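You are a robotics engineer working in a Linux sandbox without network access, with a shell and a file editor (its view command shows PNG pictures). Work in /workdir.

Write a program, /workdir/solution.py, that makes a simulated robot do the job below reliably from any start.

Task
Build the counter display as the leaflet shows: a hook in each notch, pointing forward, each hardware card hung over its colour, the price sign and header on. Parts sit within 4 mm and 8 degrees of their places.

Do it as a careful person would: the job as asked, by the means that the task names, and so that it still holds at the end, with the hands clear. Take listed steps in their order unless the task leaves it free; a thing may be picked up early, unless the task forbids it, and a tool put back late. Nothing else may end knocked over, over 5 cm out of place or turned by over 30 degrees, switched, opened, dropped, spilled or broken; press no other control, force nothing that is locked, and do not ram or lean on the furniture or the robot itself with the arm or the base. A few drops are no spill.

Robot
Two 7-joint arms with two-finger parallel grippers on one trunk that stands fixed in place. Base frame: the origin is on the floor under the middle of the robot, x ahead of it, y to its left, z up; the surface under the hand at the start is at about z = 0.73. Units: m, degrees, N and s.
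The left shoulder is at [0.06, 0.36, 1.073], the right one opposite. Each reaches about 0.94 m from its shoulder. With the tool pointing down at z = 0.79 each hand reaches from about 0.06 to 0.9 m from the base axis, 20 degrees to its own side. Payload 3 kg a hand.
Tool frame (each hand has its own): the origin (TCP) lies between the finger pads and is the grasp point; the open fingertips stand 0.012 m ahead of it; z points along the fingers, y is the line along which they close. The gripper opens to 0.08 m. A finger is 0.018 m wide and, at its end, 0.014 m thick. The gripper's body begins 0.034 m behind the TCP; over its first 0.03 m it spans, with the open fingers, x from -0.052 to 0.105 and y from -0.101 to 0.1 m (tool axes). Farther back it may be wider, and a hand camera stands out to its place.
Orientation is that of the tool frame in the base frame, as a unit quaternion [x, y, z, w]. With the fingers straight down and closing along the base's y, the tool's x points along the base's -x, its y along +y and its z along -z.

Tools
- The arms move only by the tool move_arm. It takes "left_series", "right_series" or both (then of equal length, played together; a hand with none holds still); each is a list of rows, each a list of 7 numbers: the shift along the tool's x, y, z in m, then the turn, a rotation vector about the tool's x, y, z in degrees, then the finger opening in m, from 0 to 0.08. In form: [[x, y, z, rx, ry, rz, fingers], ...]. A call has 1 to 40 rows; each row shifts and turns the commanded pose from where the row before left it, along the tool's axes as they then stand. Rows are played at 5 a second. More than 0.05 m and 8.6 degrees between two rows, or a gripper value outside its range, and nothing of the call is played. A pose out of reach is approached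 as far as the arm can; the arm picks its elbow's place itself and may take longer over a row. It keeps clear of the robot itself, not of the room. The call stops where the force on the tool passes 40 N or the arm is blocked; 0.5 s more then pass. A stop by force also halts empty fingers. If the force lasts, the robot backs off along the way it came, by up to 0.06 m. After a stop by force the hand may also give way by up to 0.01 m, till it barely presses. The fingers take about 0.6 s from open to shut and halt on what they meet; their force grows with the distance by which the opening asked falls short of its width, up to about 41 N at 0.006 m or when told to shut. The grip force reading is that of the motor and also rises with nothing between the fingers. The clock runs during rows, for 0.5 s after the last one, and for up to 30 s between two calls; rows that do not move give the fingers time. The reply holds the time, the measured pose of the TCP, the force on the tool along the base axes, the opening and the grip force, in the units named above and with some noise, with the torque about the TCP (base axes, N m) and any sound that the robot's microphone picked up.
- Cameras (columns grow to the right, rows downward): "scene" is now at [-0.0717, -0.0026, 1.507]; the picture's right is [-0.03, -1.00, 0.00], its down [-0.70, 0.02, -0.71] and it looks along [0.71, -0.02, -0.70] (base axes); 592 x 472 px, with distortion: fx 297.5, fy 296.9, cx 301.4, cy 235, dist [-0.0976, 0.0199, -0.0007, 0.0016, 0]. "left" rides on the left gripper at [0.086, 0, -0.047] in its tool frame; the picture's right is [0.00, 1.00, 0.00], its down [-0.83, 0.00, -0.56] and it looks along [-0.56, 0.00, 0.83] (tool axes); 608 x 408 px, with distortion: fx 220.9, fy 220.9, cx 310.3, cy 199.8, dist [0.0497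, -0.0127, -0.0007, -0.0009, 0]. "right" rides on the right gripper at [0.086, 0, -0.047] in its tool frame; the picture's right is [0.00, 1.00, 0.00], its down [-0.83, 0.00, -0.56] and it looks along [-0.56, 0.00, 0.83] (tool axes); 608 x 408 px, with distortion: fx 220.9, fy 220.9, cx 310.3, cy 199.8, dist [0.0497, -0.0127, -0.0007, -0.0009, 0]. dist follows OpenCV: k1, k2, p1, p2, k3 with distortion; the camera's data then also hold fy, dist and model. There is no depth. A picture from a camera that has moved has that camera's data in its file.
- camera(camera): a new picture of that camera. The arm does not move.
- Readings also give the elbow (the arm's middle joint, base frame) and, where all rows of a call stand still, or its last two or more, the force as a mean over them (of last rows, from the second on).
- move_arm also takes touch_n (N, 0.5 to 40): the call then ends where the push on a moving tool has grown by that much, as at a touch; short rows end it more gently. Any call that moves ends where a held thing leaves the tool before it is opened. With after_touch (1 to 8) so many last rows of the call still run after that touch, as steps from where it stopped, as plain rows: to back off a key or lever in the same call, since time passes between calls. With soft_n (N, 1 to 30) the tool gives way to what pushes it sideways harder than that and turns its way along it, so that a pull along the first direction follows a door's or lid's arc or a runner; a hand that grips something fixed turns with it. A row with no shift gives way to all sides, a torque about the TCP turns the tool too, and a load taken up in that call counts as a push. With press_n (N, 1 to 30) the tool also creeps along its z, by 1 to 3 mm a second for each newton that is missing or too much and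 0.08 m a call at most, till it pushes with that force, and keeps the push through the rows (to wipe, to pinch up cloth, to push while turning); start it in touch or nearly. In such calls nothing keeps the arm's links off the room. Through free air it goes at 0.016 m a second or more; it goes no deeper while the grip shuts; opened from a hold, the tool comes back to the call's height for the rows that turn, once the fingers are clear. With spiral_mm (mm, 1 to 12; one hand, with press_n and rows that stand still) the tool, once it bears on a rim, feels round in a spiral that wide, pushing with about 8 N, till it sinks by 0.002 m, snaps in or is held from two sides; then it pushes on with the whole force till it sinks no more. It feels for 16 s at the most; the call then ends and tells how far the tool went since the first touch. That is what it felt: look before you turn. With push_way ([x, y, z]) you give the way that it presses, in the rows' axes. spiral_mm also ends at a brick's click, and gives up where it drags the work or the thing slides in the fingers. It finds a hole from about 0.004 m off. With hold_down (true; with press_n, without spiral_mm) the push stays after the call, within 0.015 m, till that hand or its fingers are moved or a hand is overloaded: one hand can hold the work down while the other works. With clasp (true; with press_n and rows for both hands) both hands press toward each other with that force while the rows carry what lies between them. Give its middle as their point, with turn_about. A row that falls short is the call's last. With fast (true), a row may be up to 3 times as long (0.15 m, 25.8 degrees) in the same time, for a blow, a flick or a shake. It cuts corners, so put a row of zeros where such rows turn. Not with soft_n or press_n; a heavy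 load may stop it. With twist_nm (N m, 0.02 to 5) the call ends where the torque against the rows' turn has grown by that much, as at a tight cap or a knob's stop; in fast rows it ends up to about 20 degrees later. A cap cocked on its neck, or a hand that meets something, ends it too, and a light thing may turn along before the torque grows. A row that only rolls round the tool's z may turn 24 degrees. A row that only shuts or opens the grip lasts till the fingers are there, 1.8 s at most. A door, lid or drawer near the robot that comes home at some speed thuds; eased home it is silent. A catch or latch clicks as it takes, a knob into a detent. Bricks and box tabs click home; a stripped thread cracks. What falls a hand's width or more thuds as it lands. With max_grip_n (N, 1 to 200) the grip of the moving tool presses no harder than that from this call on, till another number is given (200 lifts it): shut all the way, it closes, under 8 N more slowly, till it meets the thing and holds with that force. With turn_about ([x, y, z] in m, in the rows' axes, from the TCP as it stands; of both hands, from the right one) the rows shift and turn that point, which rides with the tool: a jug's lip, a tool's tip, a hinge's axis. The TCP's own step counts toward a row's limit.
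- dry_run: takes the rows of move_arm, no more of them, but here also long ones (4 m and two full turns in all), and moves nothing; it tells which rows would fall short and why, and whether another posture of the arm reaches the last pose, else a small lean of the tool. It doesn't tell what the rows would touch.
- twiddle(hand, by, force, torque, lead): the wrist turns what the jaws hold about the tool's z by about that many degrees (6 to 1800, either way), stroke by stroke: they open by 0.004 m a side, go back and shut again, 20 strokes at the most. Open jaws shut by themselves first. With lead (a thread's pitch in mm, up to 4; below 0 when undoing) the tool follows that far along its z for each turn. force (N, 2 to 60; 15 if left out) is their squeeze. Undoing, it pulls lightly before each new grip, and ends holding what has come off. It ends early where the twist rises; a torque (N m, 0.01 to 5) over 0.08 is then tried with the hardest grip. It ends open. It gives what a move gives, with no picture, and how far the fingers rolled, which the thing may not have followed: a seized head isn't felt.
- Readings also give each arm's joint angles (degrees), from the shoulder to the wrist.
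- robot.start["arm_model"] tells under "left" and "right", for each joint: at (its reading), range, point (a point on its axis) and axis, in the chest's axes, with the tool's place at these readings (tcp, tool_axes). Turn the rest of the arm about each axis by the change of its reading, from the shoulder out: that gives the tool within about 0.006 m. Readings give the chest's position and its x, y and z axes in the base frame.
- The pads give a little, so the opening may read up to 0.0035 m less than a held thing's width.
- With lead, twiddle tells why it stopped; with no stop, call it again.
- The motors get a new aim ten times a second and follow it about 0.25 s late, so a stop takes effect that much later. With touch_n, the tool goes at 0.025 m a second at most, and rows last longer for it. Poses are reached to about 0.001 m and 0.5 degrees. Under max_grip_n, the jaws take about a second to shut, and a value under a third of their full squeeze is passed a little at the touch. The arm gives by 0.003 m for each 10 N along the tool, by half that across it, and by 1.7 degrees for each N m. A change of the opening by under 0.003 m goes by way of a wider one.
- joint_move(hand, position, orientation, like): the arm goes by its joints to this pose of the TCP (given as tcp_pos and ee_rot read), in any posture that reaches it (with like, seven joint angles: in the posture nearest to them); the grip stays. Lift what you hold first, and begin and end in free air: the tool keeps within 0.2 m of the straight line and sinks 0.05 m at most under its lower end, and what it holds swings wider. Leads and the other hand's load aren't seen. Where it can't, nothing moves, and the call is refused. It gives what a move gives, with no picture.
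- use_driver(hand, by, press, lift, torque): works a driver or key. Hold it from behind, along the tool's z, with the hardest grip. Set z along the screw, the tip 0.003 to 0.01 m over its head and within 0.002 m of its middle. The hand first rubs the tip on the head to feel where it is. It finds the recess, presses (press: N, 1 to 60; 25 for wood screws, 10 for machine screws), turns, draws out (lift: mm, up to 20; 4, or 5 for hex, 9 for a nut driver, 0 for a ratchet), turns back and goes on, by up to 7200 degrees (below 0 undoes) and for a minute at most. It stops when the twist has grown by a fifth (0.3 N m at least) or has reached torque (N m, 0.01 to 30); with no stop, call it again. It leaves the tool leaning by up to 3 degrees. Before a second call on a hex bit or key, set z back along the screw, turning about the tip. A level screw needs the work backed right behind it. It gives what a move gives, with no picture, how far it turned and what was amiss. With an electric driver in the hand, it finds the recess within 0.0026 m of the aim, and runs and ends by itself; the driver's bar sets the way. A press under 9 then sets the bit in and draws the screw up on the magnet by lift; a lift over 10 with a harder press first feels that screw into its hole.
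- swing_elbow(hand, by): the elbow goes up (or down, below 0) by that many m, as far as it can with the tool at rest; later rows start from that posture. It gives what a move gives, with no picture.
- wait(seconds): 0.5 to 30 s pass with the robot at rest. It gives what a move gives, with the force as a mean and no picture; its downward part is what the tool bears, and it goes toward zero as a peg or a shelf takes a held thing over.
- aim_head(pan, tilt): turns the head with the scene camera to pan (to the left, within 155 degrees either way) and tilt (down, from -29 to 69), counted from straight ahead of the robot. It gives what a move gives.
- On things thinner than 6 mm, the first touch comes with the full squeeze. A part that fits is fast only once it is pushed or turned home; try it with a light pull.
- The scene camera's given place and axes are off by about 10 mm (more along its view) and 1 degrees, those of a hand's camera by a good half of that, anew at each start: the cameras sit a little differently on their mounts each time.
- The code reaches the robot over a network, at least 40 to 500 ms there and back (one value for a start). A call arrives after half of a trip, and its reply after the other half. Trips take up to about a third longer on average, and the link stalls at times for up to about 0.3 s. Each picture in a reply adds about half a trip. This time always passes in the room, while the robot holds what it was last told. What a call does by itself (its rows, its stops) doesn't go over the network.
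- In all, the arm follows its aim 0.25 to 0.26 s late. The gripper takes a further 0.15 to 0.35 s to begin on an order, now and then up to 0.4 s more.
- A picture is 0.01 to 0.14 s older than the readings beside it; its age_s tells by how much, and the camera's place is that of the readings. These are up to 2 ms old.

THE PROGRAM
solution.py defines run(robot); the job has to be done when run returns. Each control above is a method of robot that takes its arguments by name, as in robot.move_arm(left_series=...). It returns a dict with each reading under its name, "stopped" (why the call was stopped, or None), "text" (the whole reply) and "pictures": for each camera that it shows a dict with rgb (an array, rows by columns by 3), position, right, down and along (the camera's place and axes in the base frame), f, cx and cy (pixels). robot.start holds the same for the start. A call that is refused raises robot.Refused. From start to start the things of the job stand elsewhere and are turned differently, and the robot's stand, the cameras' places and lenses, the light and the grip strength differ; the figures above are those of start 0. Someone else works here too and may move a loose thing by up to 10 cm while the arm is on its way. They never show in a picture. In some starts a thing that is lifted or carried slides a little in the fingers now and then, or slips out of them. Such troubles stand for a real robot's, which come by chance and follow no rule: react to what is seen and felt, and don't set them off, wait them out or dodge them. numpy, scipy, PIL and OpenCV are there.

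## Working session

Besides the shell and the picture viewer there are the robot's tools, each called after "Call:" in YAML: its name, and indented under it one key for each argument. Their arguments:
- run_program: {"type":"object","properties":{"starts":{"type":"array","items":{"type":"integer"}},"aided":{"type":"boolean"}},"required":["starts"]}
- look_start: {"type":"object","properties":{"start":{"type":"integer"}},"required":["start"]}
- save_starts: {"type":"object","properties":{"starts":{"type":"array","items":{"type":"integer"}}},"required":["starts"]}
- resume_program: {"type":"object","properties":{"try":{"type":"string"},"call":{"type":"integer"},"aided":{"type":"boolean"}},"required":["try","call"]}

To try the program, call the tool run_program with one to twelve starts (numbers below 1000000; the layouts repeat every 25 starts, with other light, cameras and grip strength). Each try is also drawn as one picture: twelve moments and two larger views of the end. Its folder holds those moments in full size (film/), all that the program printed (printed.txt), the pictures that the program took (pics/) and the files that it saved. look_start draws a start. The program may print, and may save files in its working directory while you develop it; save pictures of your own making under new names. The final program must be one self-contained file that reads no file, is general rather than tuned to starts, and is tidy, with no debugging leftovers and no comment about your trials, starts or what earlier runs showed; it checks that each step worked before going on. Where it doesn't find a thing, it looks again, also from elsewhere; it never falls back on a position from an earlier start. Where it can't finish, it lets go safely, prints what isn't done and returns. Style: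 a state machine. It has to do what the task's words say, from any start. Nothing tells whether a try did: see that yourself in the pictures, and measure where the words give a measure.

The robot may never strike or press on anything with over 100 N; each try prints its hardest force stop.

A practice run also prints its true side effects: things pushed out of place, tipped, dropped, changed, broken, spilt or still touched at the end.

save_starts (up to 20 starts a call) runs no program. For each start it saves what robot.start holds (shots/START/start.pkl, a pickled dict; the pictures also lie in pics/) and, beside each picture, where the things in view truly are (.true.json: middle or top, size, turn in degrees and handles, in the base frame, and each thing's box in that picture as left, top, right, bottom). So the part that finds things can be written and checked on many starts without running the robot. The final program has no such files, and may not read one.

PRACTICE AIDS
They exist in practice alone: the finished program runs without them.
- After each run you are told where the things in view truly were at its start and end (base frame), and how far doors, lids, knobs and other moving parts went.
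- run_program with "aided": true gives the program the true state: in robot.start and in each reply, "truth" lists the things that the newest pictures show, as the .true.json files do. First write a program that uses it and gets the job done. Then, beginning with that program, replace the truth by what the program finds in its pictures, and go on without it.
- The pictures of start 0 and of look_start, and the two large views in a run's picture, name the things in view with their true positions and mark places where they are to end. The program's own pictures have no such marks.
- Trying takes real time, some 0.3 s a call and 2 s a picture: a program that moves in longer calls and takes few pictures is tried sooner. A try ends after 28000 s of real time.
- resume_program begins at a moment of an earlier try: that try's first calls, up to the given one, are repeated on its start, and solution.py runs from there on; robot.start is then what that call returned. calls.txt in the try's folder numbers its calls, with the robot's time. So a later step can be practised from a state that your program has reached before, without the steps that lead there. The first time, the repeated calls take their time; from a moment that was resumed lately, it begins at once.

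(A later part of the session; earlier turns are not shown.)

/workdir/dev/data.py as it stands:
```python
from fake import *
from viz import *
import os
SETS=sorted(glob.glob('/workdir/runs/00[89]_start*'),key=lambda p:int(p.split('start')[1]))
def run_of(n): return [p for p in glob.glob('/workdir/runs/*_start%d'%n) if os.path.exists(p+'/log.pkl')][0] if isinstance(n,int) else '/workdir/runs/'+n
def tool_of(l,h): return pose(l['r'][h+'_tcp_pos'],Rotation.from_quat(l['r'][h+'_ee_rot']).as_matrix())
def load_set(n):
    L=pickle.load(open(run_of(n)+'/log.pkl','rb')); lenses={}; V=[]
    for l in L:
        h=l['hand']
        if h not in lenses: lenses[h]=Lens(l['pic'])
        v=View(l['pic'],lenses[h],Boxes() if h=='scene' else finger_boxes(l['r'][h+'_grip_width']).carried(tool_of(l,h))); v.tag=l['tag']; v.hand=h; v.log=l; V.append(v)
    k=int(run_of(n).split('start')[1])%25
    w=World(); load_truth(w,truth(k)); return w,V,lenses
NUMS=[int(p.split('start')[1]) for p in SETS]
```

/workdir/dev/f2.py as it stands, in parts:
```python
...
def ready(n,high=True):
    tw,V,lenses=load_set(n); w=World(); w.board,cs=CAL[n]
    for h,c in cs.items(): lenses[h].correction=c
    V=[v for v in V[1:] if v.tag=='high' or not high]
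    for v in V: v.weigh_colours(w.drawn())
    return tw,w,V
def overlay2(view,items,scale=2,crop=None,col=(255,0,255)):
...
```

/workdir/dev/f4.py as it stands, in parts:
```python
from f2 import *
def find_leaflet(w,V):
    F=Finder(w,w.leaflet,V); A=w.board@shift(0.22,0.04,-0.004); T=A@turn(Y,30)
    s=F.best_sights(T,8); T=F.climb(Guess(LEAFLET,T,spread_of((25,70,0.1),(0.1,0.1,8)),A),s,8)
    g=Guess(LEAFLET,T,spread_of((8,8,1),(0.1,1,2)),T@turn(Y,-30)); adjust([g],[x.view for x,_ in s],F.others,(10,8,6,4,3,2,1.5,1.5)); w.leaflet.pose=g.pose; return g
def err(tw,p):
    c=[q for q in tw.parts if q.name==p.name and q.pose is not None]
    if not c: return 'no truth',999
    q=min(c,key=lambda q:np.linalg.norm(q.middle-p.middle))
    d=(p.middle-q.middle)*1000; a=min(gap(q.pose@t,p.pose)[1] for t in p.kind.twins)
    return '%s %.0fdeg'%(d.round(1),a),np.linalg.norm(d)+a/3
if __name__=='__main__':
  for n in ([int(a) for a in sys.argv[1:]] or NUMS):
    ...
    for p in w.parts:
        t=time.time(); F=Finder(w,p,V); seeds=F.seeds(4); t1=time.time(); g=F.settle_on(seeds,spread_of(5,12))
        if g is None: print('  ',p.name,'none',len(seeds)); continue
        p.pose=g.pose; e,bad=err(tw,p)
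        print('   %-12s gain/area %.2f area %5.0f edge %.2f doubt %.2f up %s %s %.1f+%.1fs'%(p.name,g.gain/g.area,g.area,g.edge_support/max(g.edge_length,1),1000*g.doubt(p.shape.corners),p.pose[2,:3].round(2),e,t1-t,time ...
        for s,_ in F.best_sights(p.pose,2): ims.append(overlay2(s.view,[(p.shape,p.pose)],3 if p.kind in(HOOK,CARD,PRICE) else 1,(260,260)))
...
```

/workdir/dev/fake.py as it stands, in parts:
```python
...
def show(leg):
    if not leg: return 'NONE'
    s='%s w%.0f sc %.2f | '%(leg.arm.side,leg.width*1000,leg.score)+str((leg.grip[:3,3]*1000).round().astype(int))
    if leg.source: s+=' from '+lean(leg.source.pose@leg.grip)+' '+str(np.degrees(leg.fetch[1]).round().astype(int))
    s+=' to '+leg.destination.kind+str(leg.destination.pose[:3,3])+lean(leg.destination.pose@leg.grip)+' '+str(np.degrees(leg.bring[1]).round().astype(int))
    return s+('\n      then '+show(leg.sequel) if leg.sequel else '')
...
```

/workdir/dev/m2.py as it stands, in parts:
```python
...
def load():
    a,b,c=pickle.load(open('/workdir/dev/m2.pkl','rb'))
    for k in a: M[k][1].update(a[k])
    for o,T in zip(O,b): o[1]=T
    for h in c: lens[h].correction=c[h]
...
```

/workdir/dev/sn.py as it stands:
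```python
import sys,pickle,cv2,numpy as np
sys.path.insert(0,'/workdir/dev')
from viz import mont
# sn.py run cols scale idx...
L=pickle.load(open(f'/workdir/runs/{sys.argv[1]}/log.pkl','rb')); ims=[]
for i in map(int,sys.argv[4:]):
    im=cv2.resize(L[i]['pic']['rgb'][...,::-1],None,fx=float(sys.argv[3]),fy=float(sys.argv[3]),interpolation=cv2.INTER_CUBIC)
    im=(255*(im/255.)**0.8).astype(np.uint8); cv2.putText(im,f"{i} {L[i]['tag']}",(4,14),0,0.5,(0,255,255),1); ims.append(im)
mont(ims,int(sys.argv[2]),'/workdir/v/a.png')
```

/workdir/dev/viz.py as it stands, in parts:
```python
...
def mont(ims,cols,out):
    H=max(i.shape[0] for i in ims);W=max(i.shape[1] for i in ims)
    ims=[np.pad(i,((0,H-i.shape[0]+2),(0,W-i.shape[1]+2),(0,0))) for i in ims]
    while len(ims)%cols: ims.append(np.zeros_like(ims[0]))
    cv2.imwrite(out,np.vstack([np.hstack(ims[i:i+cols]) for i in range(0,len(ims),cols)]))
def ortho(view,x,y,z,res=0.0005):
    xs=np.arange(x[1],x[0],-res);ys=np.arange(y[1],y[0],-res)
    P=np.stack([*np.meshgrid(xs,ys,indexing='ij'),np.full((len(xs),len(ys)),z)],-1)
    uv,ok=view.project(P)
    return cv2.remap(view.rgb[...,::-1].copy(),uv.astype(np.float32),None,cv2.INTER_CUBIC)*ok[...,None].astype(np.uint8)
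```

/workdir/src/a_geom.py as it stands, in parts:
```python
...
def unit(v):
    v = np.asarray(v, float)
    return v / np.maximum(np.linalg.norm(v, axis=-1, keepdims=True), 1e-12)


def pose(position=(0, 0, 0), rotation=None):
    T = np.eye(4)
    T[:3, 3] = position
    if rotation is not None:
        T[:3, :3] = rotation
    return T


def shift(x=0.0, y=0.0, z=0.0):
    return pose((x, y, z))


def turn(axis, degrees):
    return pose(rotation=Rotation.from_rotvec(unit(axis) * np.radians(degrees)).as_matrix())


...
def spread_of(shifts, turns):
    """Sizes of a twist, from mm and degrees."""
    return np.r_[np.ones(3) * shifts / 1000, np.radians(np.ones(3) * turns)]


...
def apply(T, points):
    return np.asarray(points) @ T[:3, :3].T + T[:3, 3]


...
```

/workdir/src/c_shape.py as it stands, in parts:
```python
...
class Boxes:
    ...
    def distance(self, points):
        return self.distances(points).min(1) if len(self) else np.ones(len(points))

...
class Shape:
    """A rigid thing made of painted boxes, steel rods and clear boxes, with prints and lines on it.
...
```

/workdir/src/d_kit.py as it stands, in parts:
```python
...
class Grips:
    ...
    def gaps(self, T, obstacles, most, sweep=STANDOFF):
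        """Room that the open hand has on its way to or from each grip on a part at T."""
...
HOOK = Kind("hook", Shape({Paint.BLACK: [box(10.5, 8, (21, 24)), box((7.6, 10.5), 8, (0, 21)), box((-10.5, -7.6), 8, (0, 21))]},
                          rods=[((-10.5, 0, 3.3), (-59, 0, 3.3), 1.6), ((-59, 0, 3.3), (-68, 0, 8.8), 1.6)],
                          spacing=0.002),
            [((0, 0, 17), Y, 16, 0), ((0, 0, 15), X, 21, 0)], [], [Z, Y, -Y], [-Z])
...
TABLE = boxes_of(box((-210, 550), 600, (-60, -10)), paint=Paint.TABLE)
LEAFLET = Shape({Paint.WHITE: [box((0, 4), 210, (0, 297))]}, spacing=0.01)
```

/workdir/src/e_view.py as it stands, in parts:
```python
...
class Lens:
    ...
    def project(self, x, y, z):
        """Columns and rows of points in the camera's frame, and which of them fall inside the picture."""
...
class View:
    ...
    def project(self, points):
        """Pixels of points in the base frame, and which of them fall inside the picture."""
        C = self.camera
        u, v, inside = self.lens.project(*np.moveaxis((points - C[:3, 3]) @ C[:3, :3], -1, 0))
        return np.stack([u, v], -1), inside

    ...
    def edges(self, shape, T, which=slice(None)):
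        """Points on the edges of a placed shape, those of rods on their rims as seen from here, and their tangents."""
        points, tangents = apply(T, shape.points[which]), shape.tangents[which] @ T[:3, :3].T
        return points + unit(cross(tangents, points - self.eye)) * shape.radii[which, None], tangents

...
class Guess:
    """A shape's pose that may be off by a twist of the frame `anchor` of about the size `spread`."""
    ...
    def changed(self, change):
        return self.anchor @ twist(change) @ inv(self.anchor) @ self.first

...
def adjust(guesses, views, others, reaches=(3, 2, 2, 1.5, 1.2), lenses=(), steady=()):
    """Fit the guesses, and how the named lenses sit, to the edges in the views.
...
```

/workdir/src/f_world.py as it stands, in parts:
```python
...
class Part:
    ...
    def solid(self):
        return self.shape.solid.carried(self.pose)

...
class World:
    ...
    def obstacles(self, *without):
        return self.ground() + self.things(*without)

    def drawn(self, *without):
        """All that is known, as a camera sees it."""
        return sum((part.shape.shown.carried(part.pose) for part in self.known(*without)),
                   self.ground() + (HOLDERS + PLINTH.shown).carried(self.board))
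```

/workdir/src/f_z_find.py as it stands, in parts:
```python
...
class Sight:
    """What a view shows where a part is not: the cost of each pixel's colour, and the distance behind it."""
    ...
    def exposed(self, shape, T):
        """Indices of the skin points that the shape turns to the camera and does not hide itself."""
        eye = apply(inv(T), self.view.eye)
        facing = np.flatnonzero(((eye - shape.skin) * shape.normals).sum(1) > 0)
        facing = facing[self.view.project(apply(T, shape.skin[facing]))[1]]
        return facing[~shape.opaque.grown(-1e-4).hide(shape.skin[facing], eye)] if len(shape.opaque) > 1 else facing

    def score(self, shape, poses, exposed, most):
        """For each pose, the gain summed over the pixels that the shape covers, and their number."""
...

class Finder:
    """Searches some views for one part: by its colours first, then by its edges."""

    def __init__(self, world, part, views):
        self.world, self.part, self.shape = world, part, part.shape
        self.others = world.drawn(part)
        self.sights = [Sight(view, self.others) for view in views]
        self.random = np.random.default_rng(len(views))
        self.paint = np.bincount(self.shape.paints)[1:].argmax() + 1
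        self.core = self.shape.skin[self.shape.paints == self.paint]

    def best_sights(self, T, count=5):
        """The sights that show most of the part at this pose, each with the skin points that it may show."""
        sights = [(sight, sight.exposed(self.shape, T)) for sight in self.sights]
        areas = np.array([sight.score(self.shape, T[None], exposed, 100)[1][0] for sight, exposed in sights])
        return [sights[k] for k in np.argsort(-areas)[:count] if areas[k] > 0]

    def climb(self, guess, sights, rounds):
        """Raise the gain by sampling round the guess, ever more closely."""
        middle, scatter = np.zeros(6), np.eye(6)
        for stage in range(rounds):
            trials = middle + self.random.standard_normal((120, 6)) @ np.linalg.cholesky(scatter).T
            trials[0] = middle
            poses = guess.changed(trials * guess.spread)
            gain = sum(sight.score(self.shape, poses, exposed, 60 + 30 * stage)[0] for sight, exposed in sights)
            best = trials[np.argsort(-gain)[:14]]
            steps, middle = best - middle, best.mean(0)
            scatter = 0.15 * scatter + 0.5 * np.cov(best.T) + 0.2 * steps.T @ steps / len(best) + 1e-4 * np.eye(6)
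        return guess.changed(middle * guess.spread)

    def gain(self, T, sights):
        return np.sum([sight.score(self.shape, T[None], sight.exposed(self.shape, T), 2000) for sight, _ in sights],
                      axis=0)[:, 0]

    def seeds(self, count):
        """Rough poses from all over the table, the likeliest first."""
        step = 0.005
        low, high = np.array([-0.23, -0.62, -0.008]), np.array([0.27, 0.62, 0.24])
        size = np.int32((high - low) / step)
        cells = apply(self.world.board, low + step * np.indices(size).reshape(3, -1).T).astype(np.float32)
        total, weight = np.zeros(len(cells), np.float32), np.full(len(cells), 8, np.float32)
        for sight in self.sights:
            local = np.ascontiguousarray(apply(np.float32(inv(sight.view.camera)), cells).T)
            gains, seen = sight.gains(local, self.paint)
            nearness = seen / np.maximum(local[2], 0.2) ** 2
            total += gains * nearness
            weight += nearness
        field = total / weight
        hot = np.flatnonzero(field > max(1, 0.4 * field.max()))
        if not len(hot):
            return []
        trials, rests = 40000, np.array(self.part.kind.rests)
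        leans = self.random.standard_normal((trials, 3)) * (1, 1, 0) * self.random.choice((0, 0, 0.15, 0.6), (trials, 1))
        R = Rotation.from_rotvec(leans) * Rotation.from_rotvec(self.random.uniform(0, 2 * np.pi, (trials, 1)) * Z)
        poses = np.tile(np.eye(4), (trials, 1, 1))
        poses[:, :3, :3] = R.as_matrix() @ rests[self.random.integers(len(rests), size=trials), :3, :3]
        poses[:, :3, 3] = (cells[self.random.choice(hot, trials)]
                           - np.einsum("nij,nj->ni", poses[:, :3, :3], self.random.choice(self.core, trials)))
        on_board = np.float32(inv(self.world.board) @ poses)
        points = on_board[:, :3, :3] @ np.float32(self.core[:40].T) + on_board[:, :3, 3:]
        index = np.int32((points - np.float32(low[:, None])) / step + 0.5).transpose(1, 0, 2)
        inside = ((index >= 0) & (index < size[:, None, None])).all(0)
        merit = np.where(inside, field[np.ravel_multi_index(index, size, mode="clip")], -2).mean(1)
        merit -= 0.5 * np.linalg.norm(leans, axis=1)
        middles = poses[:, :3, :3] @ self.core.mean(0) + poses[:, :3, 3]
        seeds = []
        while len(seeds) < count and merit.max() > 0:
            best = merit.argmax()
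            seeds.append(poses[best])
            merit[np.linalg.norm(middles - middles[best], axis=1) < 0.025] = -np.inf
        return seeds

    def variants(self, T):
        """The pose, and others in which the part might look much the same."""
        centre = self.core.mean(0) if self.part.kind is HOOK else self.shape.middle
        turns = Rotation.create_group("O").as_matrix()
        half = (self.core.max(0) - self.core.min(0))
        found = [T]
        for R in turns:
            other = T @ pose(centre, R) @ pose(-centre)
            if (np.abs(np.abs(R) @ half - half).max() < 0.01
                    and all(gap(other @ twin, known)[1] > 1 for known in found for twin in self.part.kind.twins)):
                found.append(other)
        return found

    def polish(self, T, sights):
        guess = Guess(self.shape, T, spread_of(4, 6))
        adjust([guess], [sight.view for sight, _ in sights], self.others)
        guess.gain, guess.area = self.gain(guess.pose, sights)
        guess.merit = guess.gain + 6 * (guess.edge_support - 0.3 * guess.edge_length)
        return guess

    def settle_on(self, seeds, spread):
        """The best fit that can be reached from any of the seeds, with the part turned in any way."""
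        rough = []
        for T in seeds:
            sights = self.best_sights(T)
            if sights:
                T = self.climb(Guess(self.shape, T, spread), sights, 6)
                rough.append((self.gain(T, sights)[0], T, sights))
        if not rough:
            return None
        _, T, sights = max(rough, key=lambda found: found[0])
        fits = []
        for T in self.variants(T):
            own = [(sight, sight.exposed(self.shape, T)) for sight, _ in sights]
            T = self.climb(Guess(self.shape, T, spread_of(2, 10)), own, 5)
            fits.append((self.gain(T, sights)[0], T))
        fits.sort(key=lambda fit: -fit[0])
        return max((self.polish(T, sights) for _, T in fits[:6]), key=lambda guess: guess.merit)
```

```bash
cd /workdir && export OMP_NUM_THREADS=1 && python - <<'EOF'
import re
s=open('src/f_z_find.py').read()
i=s.index('class Finder:')
new='''class Finder:
    """Searches some views for one part: by its colours first, then by its edges."""

    def __init__(self, world, part, views):
        self.world, self.part, self.shape = world, part, part.shape
        self.others, self.obstacles = world.drawn(part), world.obstacles(part)
        self.sights = [Sight(view, self.others) for view in views]
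        self.random = np.random.default_rng(len(views))
        self.paint = np.bincount(self.shape.paints)[1:].argmax() + 1
        self.core = self.shape.skin[self.shape.paints == self.paint]

    def best_sights(self, T, count=5):
        """The sights that show most of the part at this pose, each with the skin points that it may show."""
        sights = [(sight, sight.exposed(self.shape, T)) for sight in self.sights]
        areas = np.array([sight.score(self.shape, T[None], exposed, 100)[1][0] for sight, exposed in sights])
        return [sights[k] for k in np.argsort(-areas)[:count] if areas[k] > 0]

    def loosely(self, T, mm, along_itself=0.0):
        """A guess whose ends may be off by about so many mm, and that may slide by a share of its size."""
        size = 1000 * (self.shape.high - self.shape.low)
        radii = np.sqrt((size ** 2).sum() - size ** 2) / 2
        return Guess(self.shape, T, spread_of(mm + along_itself * size, np.minimum(np.degrees(1.5 * mm / radii), 15)),
                     T @ pose(self.core.mean(0)))

    def climb(self, guess, sights, rounds):
        """Raise the gain by sampling round the guess, ever more closely."""
        middle, scatter = np.zeros(6), np.eye(6)
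        for stage in range(rounds):
            trials = middle + self.random.standard_normal((120, 6)) @ np.linalg.cholesky(scatter).T
            trials[0] = middle
            poses = guess.changed(trials * guess.spread)
            gain = sum(sight.score(self.shape, poses, exposed, 60 + 40 * stage)[0] for sight, exposed in sights)
            best = trials[np.argsort(-gain)[:14]]
            steps, middle = best - middle, best.mean(0)
            scatter = 0.15 * scatter + 0.5 * np.cov(best.T) + 0.3 * steps.T @ steps / len(best) + 1e-4 * np.eye(6)
        return guess.changed(middle * guess.spread)

    def gain(self, T, sights):
        return np.sum([sight.score(self.shape, T[None], sight.exposed(self.shape, T), 2000) for sight, _ in sights],
                      axis=0)[:, 0]

    def seeds(self, count):
        """Rough poses from all over the table, the likeliest first."""
        step = 0.005
        low, high = np.array([-0.23, -0.62, -0.008]), np.array([0.28, 0.62, 0.03 + np.ptp(self.shape.corners, axis=0).max()])
        high[2] = min(high[2], 0.22)
        size = np.int32((high - low) / step)
        cells = apply(self.world.board, low + step * np.indices(size).reshape(3, -1).T).astype(np.float32)
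        total, weight = np.zeros(len(cells), np.float32), np.full(len(cells), 8, np.float32)
        for sight in self.sights:
            local = np.ascontiguousarray(apply(np.float32(inv(sight.view.camera)), cells).T)
            gains, seen = sight.gains(local, self.paint)
            nearness = seen / np.maximum(local[2], 0.2) ** 2
            total += gains * nearness
            weight += nearness
        field = np.where(self.world.leaflet.solid.distance(cells) > 0.02, total / weight, 0)
        hot = np.flatnonzero(field > max(1, 0.4 * field.max()))
        if not len(hot):
            return []
        trials, rests = 40000, np.array(self.part.kind.rests)
        leans = self.random.standard_normal((trials, 3)) * (1, 1, 0) * self.random.choice((0, 0, 0.15, 0.6), (trials, 1))
        R = Rotation.from_rotvec(leans) * Rotation.from_rotvec(self.random.uniform(0, 2 * np.pi, (trials, 1)) * Z)
        poses = np.tile(np.eye(4), (trials, 1, 1))
        poses[:, :3, :3] = R.as_matrix() @ rests[self.random.integers(len(rests), size=trials), :3, :3]
        poses[:, :3, 3] = (cells[self.random.choice(hot, trials)]
                           - np.einsum("nij,nj->ni", poses[:, :3, :3], self.random.choice(self.core, trials)))
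        on_board = np.float32(inv(self.world.board) @ poses)
        points = on_board[:, :3, :3] @ np.float32(self.core[:40].T) + on_board[:, :3, 3:]
        index = np.int32((points - np.float32(low[:, None])) / step + 0.5).transpose(1, 0, 2)
        inside = ((index >= 0) & (index < size[:, None, None])).all(0)
        merit = np.where(inside, field[np.ravel_multi_index(index, size, mode="clip")], -2).mean(1)
        merit -= 0.5 * np.linalg.norm(leans, axis=1) + 40 * np.maximum(points[:, 2].min(1) - 0.02, 0)
        middles = poses[:, :3, :3] @ self.core.mean(0) + poses[:, :3, 3]
        seeds = []
        while len(seeds) < count and merit.max() > 0:
            best = merit.argmax()
            seeds.append(poses[best])
            merit[np.linalg.norm(middles - middles[best], axis=1) < 0.025] = -np.inf
        return seeds

    def variants(self, T):
        """The pose, and others in which the part might look much the same."""
        centre = self.core.mean(0) if self.part.kind is HOOK else self.shape.middle
        size = np.ptp(self.core, axis=0)
        found = [T]
        for R in Rotation.create_group("O").as_matrix():
            other = T @ pose(centre, R) @ pose(-centre)
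            if (np.abs(np.abs(R) @ size - size).max() < 0.01
                    and all(gap(other @ twin, known)[1] > 1 for known in found for twin in self.part.kind.twins)):
                found.append(other)
        return found

    def polish(self, T, sights):
        guess = self.loosely(T, 4)
        adjust([guess], [sight.view for sight, _ in sights], self.others)
        guess.gain, guess.area = self.gain(guess.pose, sights)
        guess.merit = guess.gain + 6 * (guess.edge_support - 0.3 * guess.edge_length)
        return guess

    def supported(self, T, within):
        return abs(self.shape.solid.gaps(T[None], self.obstacles, 0.05)[0]) < within

    def convincing(self, guess):
        return (guess.gain > 1.2 * guess.area and guess.edge_support > 0.33 * guess.edge_length + 10
                and self.supported(guess.pose, 0.006))

    def fit(self, T, sights):
        """The best fit near a pose, with the part turned in any way."""
        fits = []
        for T in self.variants(T):
            own = [(sight, sight.exposed(self.shape, T)) for sight, _ in sights]
            T = self.climb(self.loosely(T, 2.5, 0.01), own, 5)
            fits.append((self.gain(T, sights)[0], T))
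        fits.sort(key=lambda fit: -fit[0])
        return max((self.polish(T, sights) for _, T in fits[:6]), key=lambda guess: guess.merit)

    def search(self, seeds):
        """The first convincing fit that can be reached from any of the seeds."""
        rough = []
        for T in seeds:
            sights = self.best_sights(T)
            if sights:
                T = self.climb(self.loosely(T, 4, 0.06), sights, 8)
                gain, area = self.gain(T, sights)
                if gain > 0.8 * area and self.supported(T, 0.012):
                    rough.append((gain / area, T, sights))
        for _, T, sights in sorted(rough, key=lambda found: -found[0])[:4]:
            guess = self.fit(T, sights)
            if self.convincing(guess):
                return guess
        return None

    def leaflet(self):
        """The leaflet leans back on the table behind the board."""
        feet = np.array([self.world.board @ shift(x, y, -0.004) @ turn(Z, degrees) for x in np.arange(0.19, 0.3, 0.015)
                         for y in np.arange(-0.2, 0.21, 0.02) for degrees in range(-12, 13, 4)])
        lean = turn(Y, LEAFLET_LEAN)
        sights = self.best_sights(feet[len(feet) // 2] @ lean, 10)
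        foot = feet[sum(sight.score(LEAFLET, feet @ lean, exposed, 300)[0] for sight, exposed in sights).argmax()]
        T = self.climb(Guess(LEAFLET, foot @ lean, spread_of((8, 10, 0.1), (0.1, 0.1, 2)), foot), sights, 8)
        guess = Guess(LEAFLET, T, spread_of((8, 8, 1), (0.1, 1, 2)), T @ inv(lean))
        adjust([guess], [sight.view for sight, _ in sights], self.others, (10, 8, 6, 4, 3, 2, 1.5, 1.5))
        return guess
'''
open('src/f_z_find.py','w').write(s[:i]+new)
s=open('src/d_kit.py').read()
s=s.replace("LEAFLET = Shape({Paint.WHITE: [box((0, 4), 210, (0, 297))]}, spacing=0.01)","LEAFLET = Shape({Paint.WHITE: [box((0, 3), 210, (0, 297))]}, spacing=0.01)\nLEAFLET_LEAN = 30")
open('src/d_kit.py','w').write(s)
s=open('dev/f4.py').read()
s=re.sub(r"def find_leaflet.*?return g\n","def find_leaflet(w,V):\n    g=Finder(w,w.leaflet,V).leaflet(); w.leaflet.pose=g.pose; return g\n",s,flags=re.S)
s=s.replace("F.seeds(4)","F.seeds(6)").replace("F.settle_on(seeds,spread_of(5,12))","F.search(seeds)")
s=s.replace("a=min(gap(q.pose@t,p.pose)[1] for t in p.kind.twins)","a=min(gap(q.pose@t,p.pose)[1] for t in p.kind.twins)*(abs(p.pose[2,:3]).max()>0.99)")
s=s.replace("        print('   %-12s","        if bad>4 or VERB: print('   %-12s").replace("if __name__","VERB=os.environ.get('VERB')\nif __name__")
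open('dev/f4.py','w').write(s)
EOF
(python dev/f4.py 25 26 27 28 29 30 31 > /tmp/a.txt &  python dev/f4.py 33 35 36 38 41 44 46 48 > /tmp/b.txt; wait); cat /tmp/a.txt /tmp/b.txt
```

```text
25 leaflet 0.32
   price sign   gain/area 1.57 area  5190 edge 0.40 doubt 1.00 up [-0.45  0.08  0.89] [313.2 532.7  -6.5] 0deg 0.3+0.2s <<<
   hook         gain/area 2.91 area  1892 edge 0.50 doubt 0.96 up [ 0.06 -0.02  1.  ] [ 0.3 -0.5 -2.8] 4deg 0.4+0.8s <<<
   hook         gain/area 1.68 area  2558 edge 0.40 doubt 0.85 up [ 0.46 -0.6  -0.65] [ 286.3 -249.1   38.8] 0deg 0.4+0.8s <<<
26 leaflet 0.28
   price sign   gain/area 2.66 area  6570 edge 0.46 doubt 0.91 up [ 0.75 -0.06  0.66] [312.5 540.5 -10.6] 0deg 0.3+0.2s <<<
   hook         gain/area 1.73 area  1022 edge 0.52 doubt 1.99 up [0.11 0.05 0.99] [ 2.1 -0.4 -3. ] 8deg 0.4+1.4s <<<
27 leaflet 0.63
   crossbar     gain/area 3.12 area 18077 edge 0.76 doubt 0.46 up [ 0.01 -0.04 -1.  ] [ 0.7 -0.  -3.5] 178deg 0.6+0.9s <<<
   price sign none 6
   green card   gain/area 3.57 area 12581 edge 0.59 doubt 0.58 up [1.   0.01 0.09] [ 0.1 -0.7  2.3] 5deg 0.4+0.3s <<<
   hook none 6
28 leaflet 0.82
   price sign   gain/area 2.04 area  4736 edge 0.63 doubt 0.65 up [0.05 0.   1.  ] [ 0.5 -1.8  6.9] 3deg 0.3+0.2s <<<
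   hook none 6
   hook none 6
   hook none 6
29 leaflet 0.81
   price sign none 6
   hook none 6
30 leaflet 0.64
   price sign none 6
   hook none 6
   hook none 6
31 leaflet 0.71
   price sign   gain/area 2.59 area  2666 edge 0.43 doubt 2.83 up [-0.25 -0.87 -0.43] [382.3 562.5  10.7] 0deg 0.4+0.2s <<<
   blue card    gain/area 4.22 area  9896 edge 0.67 doubt 0.57 up [ 1.   -0.01  0.08] [-1.2 -0.4  2.4] 5deg 0.4+0.2s <<<
   hook none 6
33 leaflet 0.75
   price sign none 6
   hook none 6
35 leaflet 0.79
   crossbar     gain/area 3.73 area 15508 edge 0.53 doubt 0.45 up [ 0.32 -0.01  0.95] [0.8 0.5 4.2] 0deg 0.6+0.8s <<<
   price sign none 6
   red card     gain/area 3.42 area 11974 edge 0.78 doubt 0.54 up [1.   0.01 0.  ] [-2.   0.2  2.8] 180deg 0.4+0.2s <<<
   hook         gain/area 2.72 area  2693 edge 0.47 doubt 0.88 up [-0.17 -0.03  0.99] [-0.1  0.3  6.4] 0deg 0.4+0.8s <<<
36 leaflet 0.58
   crossbar     gain/area 3.77 area 17076 edge 0.84 doubt 0.50 up [-0. -0. -1.] [-0.9  0.2 -2.2] 180deg 0.9+1.1s <<<
   price sign   gain/area 2.34 area  4332 edge 0.76 doubt 0.69 up [ 0.04  0.   -1.  ] [-1.1  0.1  1.4] 178deg 0.4+0.2s <<<
   hook none 6
38 leaflet 0.67
   price sign none 6
   green card   gain/area 3.45 area 11879 edge 0.71 doubt 0.58 up [ 1.   -0.07 -0.01] [-0.2  0.9  2.8] 4deg 0.4+0.3s <<<
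41 leaflet 0.77
   crossbar     gain/area 3.27 area 18938 edge 0.77 doubt 0.43 up [ 0.02  0.   -1.  ] [ 0.5 -1.1 -3. ] 179deg 0.6+0.8s <<<
   price sign   gain/area 2.34 area  4962 edge 0.61 doubt 0.68 up [ 0.04  0.   -1.  ] [ 0.8 -1.7  0.8] 178deg 0.4+0.2s <<<
44 leaflet 0.78
   crossbar     gain/area 1.95 area 18961 edge 0.38 doubt 0.57 up [-0.93 -0.01  0.38] [10.5  1.5  6.5] 0deg 0.6+0.8s <<<
   price sign   gain/area 1.84 area  4147 edge 0.41 doubt 0.98 up [0.25 0.02 0.97] [-57.  681.6  -0.5] 0deg 0.3+0.4s <<<
   hook none 6
   hook none 6
   hook none 6
46 leaflet 0.76
   crossbar     gain/area 3.19 area 19167 edge 0.79 doubt 0.46 up [-0.    0.04 -1.  ] [ 0.8 -0.3 -4.1] 178deg 0.6+1.2s <<<
   price sign none 6
   hook none 6
48 leaflet 0.68
   price sign   gain/area 1.88 area  5054 edge 0.64 doubt 0.66 up [-0.04  0.   -1.  ] [0.9 0.5 3.5] 178deg 0.3+0.4s <<<
   hook none 6
```

```bash
cd /workdir && export OMP_NUM_THREADS=1 && cat > dev/f5.py <<'EOF'
from f4 import *
ims=[]
cols=np.array([(255,0,255)]+[PALETTE[p][1] for p in list(Paint)[1:]],np.uint8)
for a in sys.argv[1:]:
    n,k=map(int,a.split(':')); tw,w,V=ready(n); g=find_leaflet(w,V); v=V[k]
    c=v.costs.reshape(len(Paint),408,608)
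    ims+=[overlay2(v,[(LEAFLET,g.pose)],1),cols[c.argmin(0)][...,::-1]]
    S=Sight(v,w.drawn()); 
    ims.append(np.dstack([np.clip(128+2*(S.costs.reshape(408,608)-c[p]),0,255) for p in (Paint.BLACK,Paint.BLACK,Paint.WHITE)]).astype(np.uint8))
mont(ims,3,'/workdir/v/a.png')
EOF
python dev/f5.py 25:3 25:8 28:2 30:11
```

```text
(no output)
```

View /workdir/v/a.png

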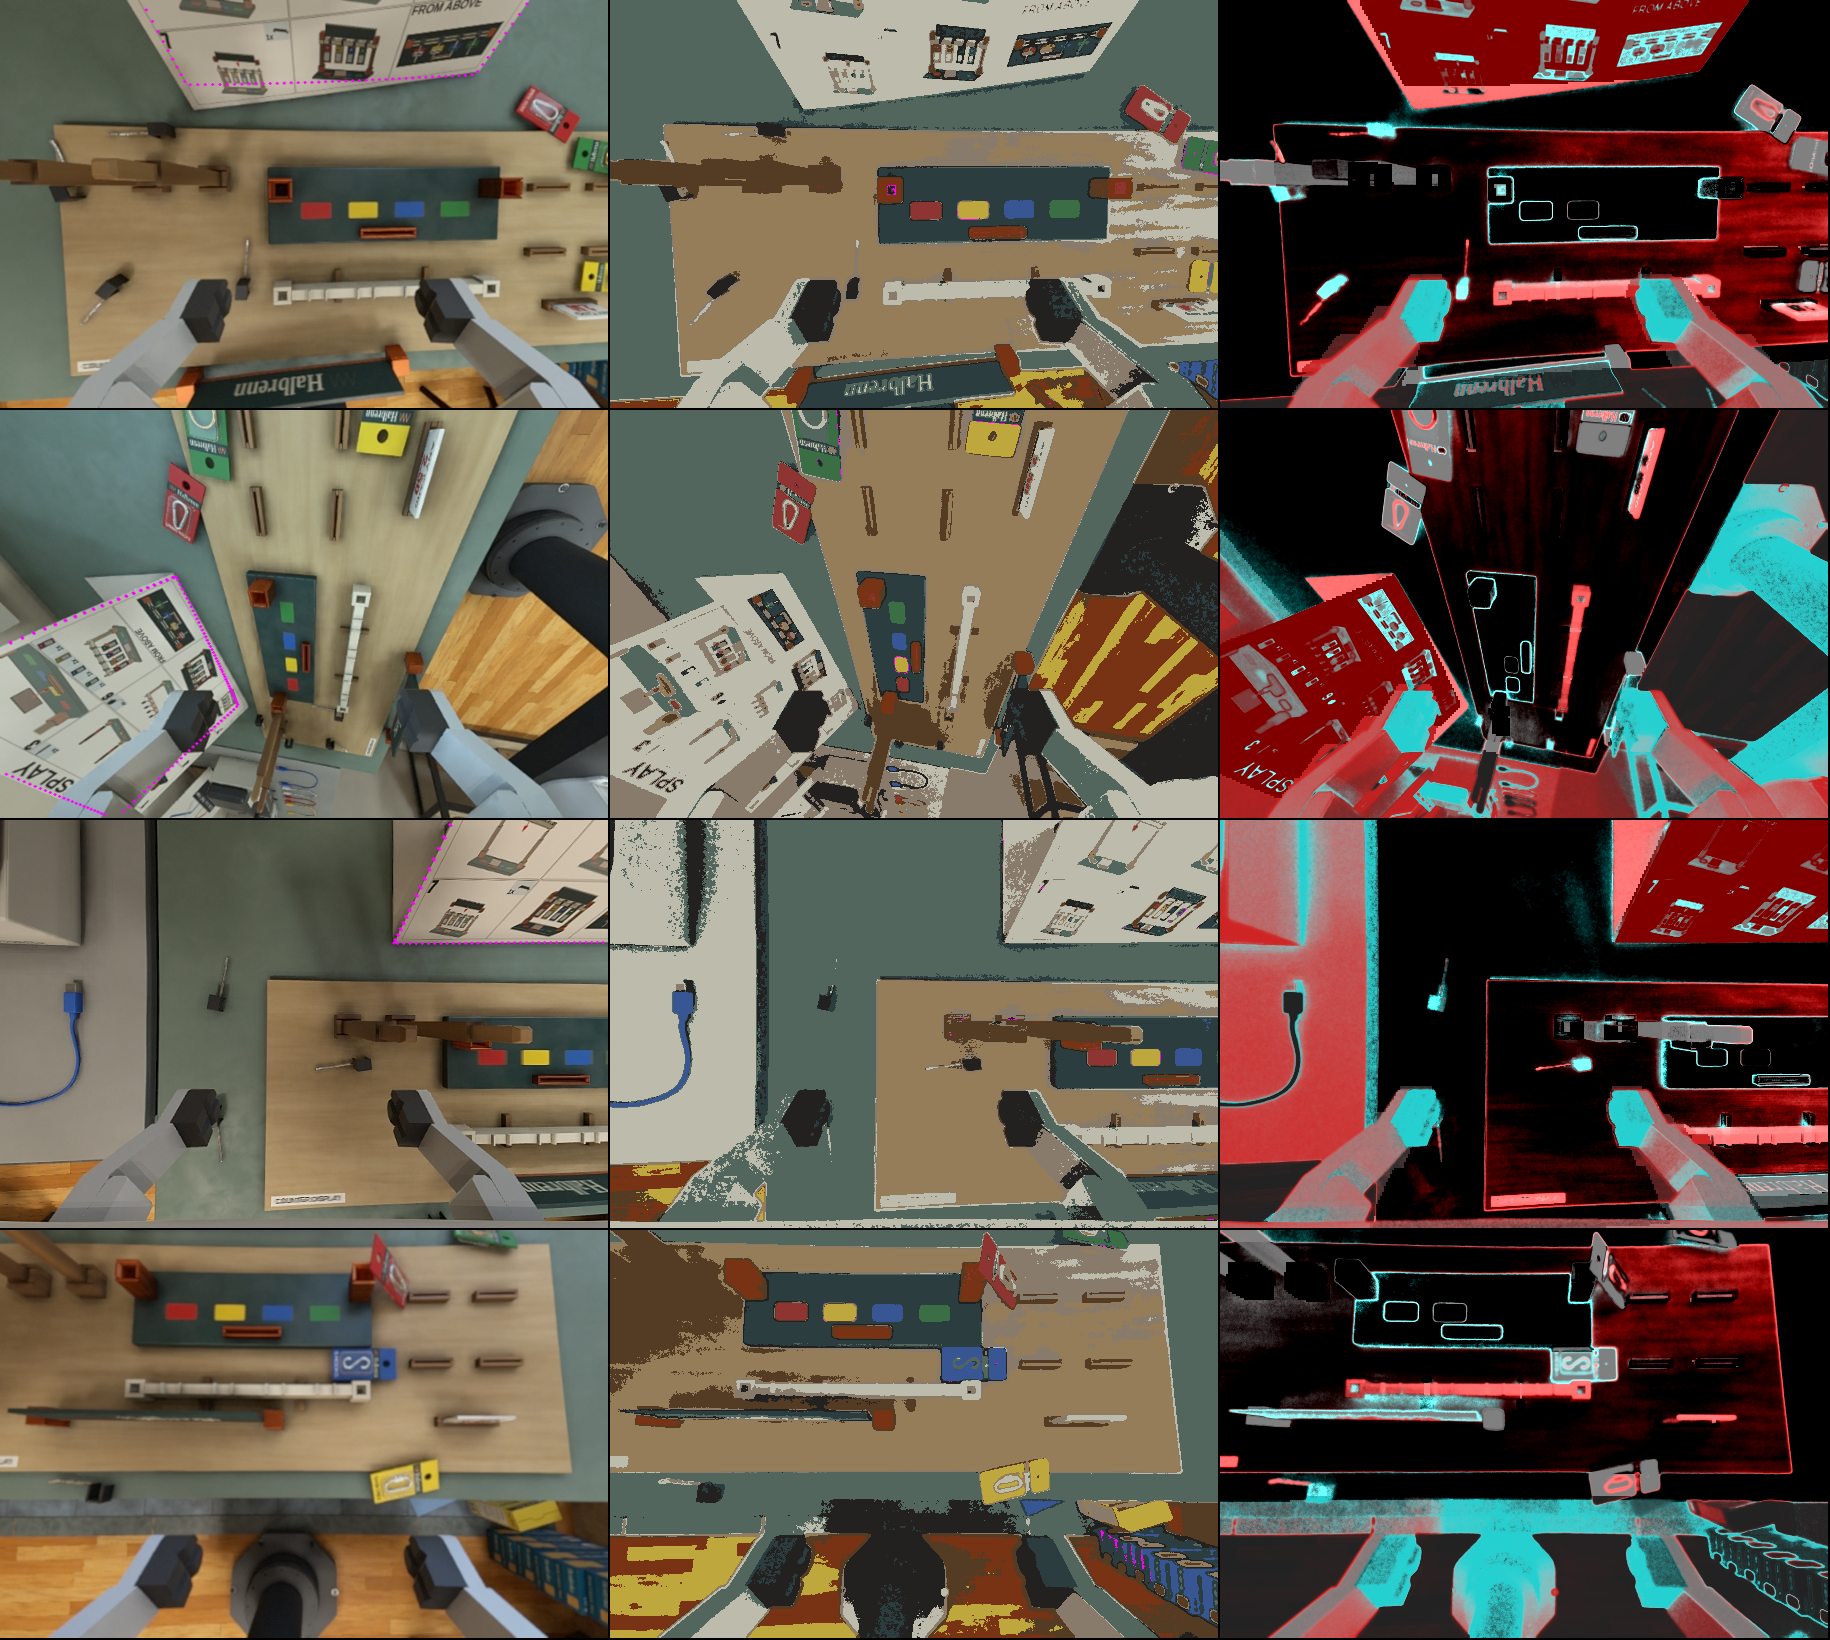

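```bash
cd /workdir && export OMP_NUM_THREADS=1 && cat > dev/f6.py <<'EOF'
from f2 import *
tw,w,V=ready(28,False)
B=w.board
a=ortho(V[0],(B[0,3]-0.2,B[0,3]-0.1),(B[1,3]+0.3,B[1,3]+0.46),0.74,0.00025)
L=pickle.load(open('/workdir/runs/007_start1/log.pkl','rb'))
print([(i,l['tag']) for i,l in enumerate(L)][:40])
cv2.imwrite('/workdir/v/b.png',a)
EOF
python dev/f6.py; python dev/sn.py 007_start1 3 1 12 13 14 15 16 17
```

```text
[(0, 'post standoff'), (1, 'post near'), (2, 'post held'), (3, 'post above'), (4, 'post in'), (5, 'post done'), (6, 'post standoff'), (7, 'post near'), (8, 'post held'), (9, 'post above'), (10, 'post in'), (11, 'post done'), (12, 'price sign standoff'), (13, 'price sign near'), (14, 'price sign held'), (15, 'price sign above'), (16, 'price sign in'), (17, 'price sign done'), (18, 'crossbar standoff'), (19, 'crossbar near'), (20, 'crossbar held'), (21, 'crossbar above'), (22, 'crossbar in'), (23, 'crossbar done'), (24, 'hook standoff'), (25, 'hook near'), (26, 'hook held'), (27, 'hook above'), (28, 'hook in'), (29, 'hook done'), (30, 'hook standoff'), (31, 'hook near'), (32, 'hook held'), (33, 'hook above'), (34, 'hook in'), (35, 'hook done'), (36, 'hook standoff'), (37, 'hook near'), (38, 'hook held'), (39, 'hook above')]
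```

View /workdir/v/b.png

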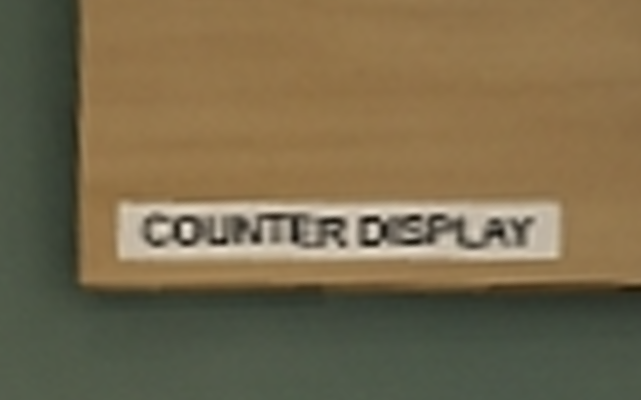

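View /workdir/v/a.png

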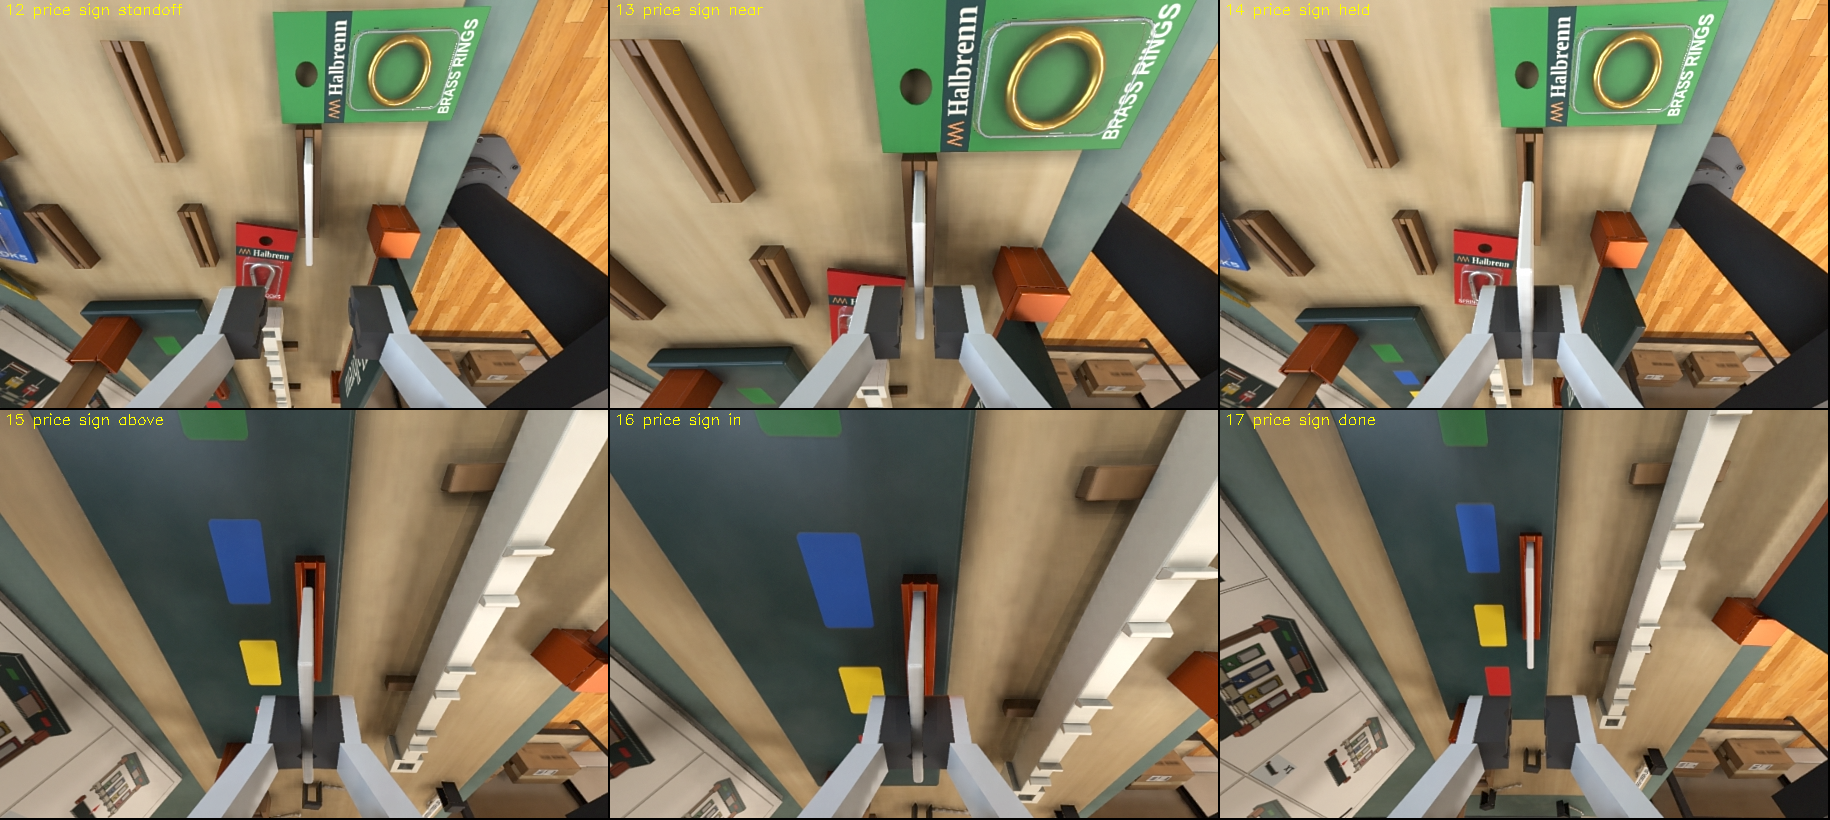

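```bash
cd /workdir && export OMP_NUM_THREADS=1 && cat > dev/f6.py <<'EOF'
from f2 import *
ims=[]
def face(v,T,x,y,z,res):
    ys=np.arange(y[1],y[0],-res); zs=np.arange(z[1],z[0],-res)
    P=np.stack(np.broadcast_arrays(x,ys[None],zs[:,None]),-1)/1000
    uv,ok=v.project(apply(T,P)); return cv2.remap(v.rgb[...,::-1].copy(),uv.astype(np.float32),None,cv2.INTER_CUBIC)
tw,V,lenses=load_set('007_start1')
for h,c in pickle.load(open('/workdir/dev/cal.pkl','rb'))[26][1].items(): pass
T=tw.board@shift(0.023,0,0.016)
sc=[(abs(unit(v.eye-T[:3,3])[0])/np.linalg.norm(v.eye-T[:3,3])**2*v.project(T[:3,3]+Z*.02)[1],i) for i,v in enumerate(V) if i>17]
for s,i in sorted(sc)[::-1][:8]: ims.append(face(V[i],T,0,(-55,55),(-15,60),0.25))
for n in (26,28,31,36):
    tw,w,V=ready(n); T=w.board@shift(-.1,-.3,0)
    for i in (7,11): ims.append(face(V[i],T,0,(-55,55),(-15,60),0.25))
mont(ims,4,'/workdir/v/a.png')
EOF
python dev/f6.py
```

```text
(no output)
```

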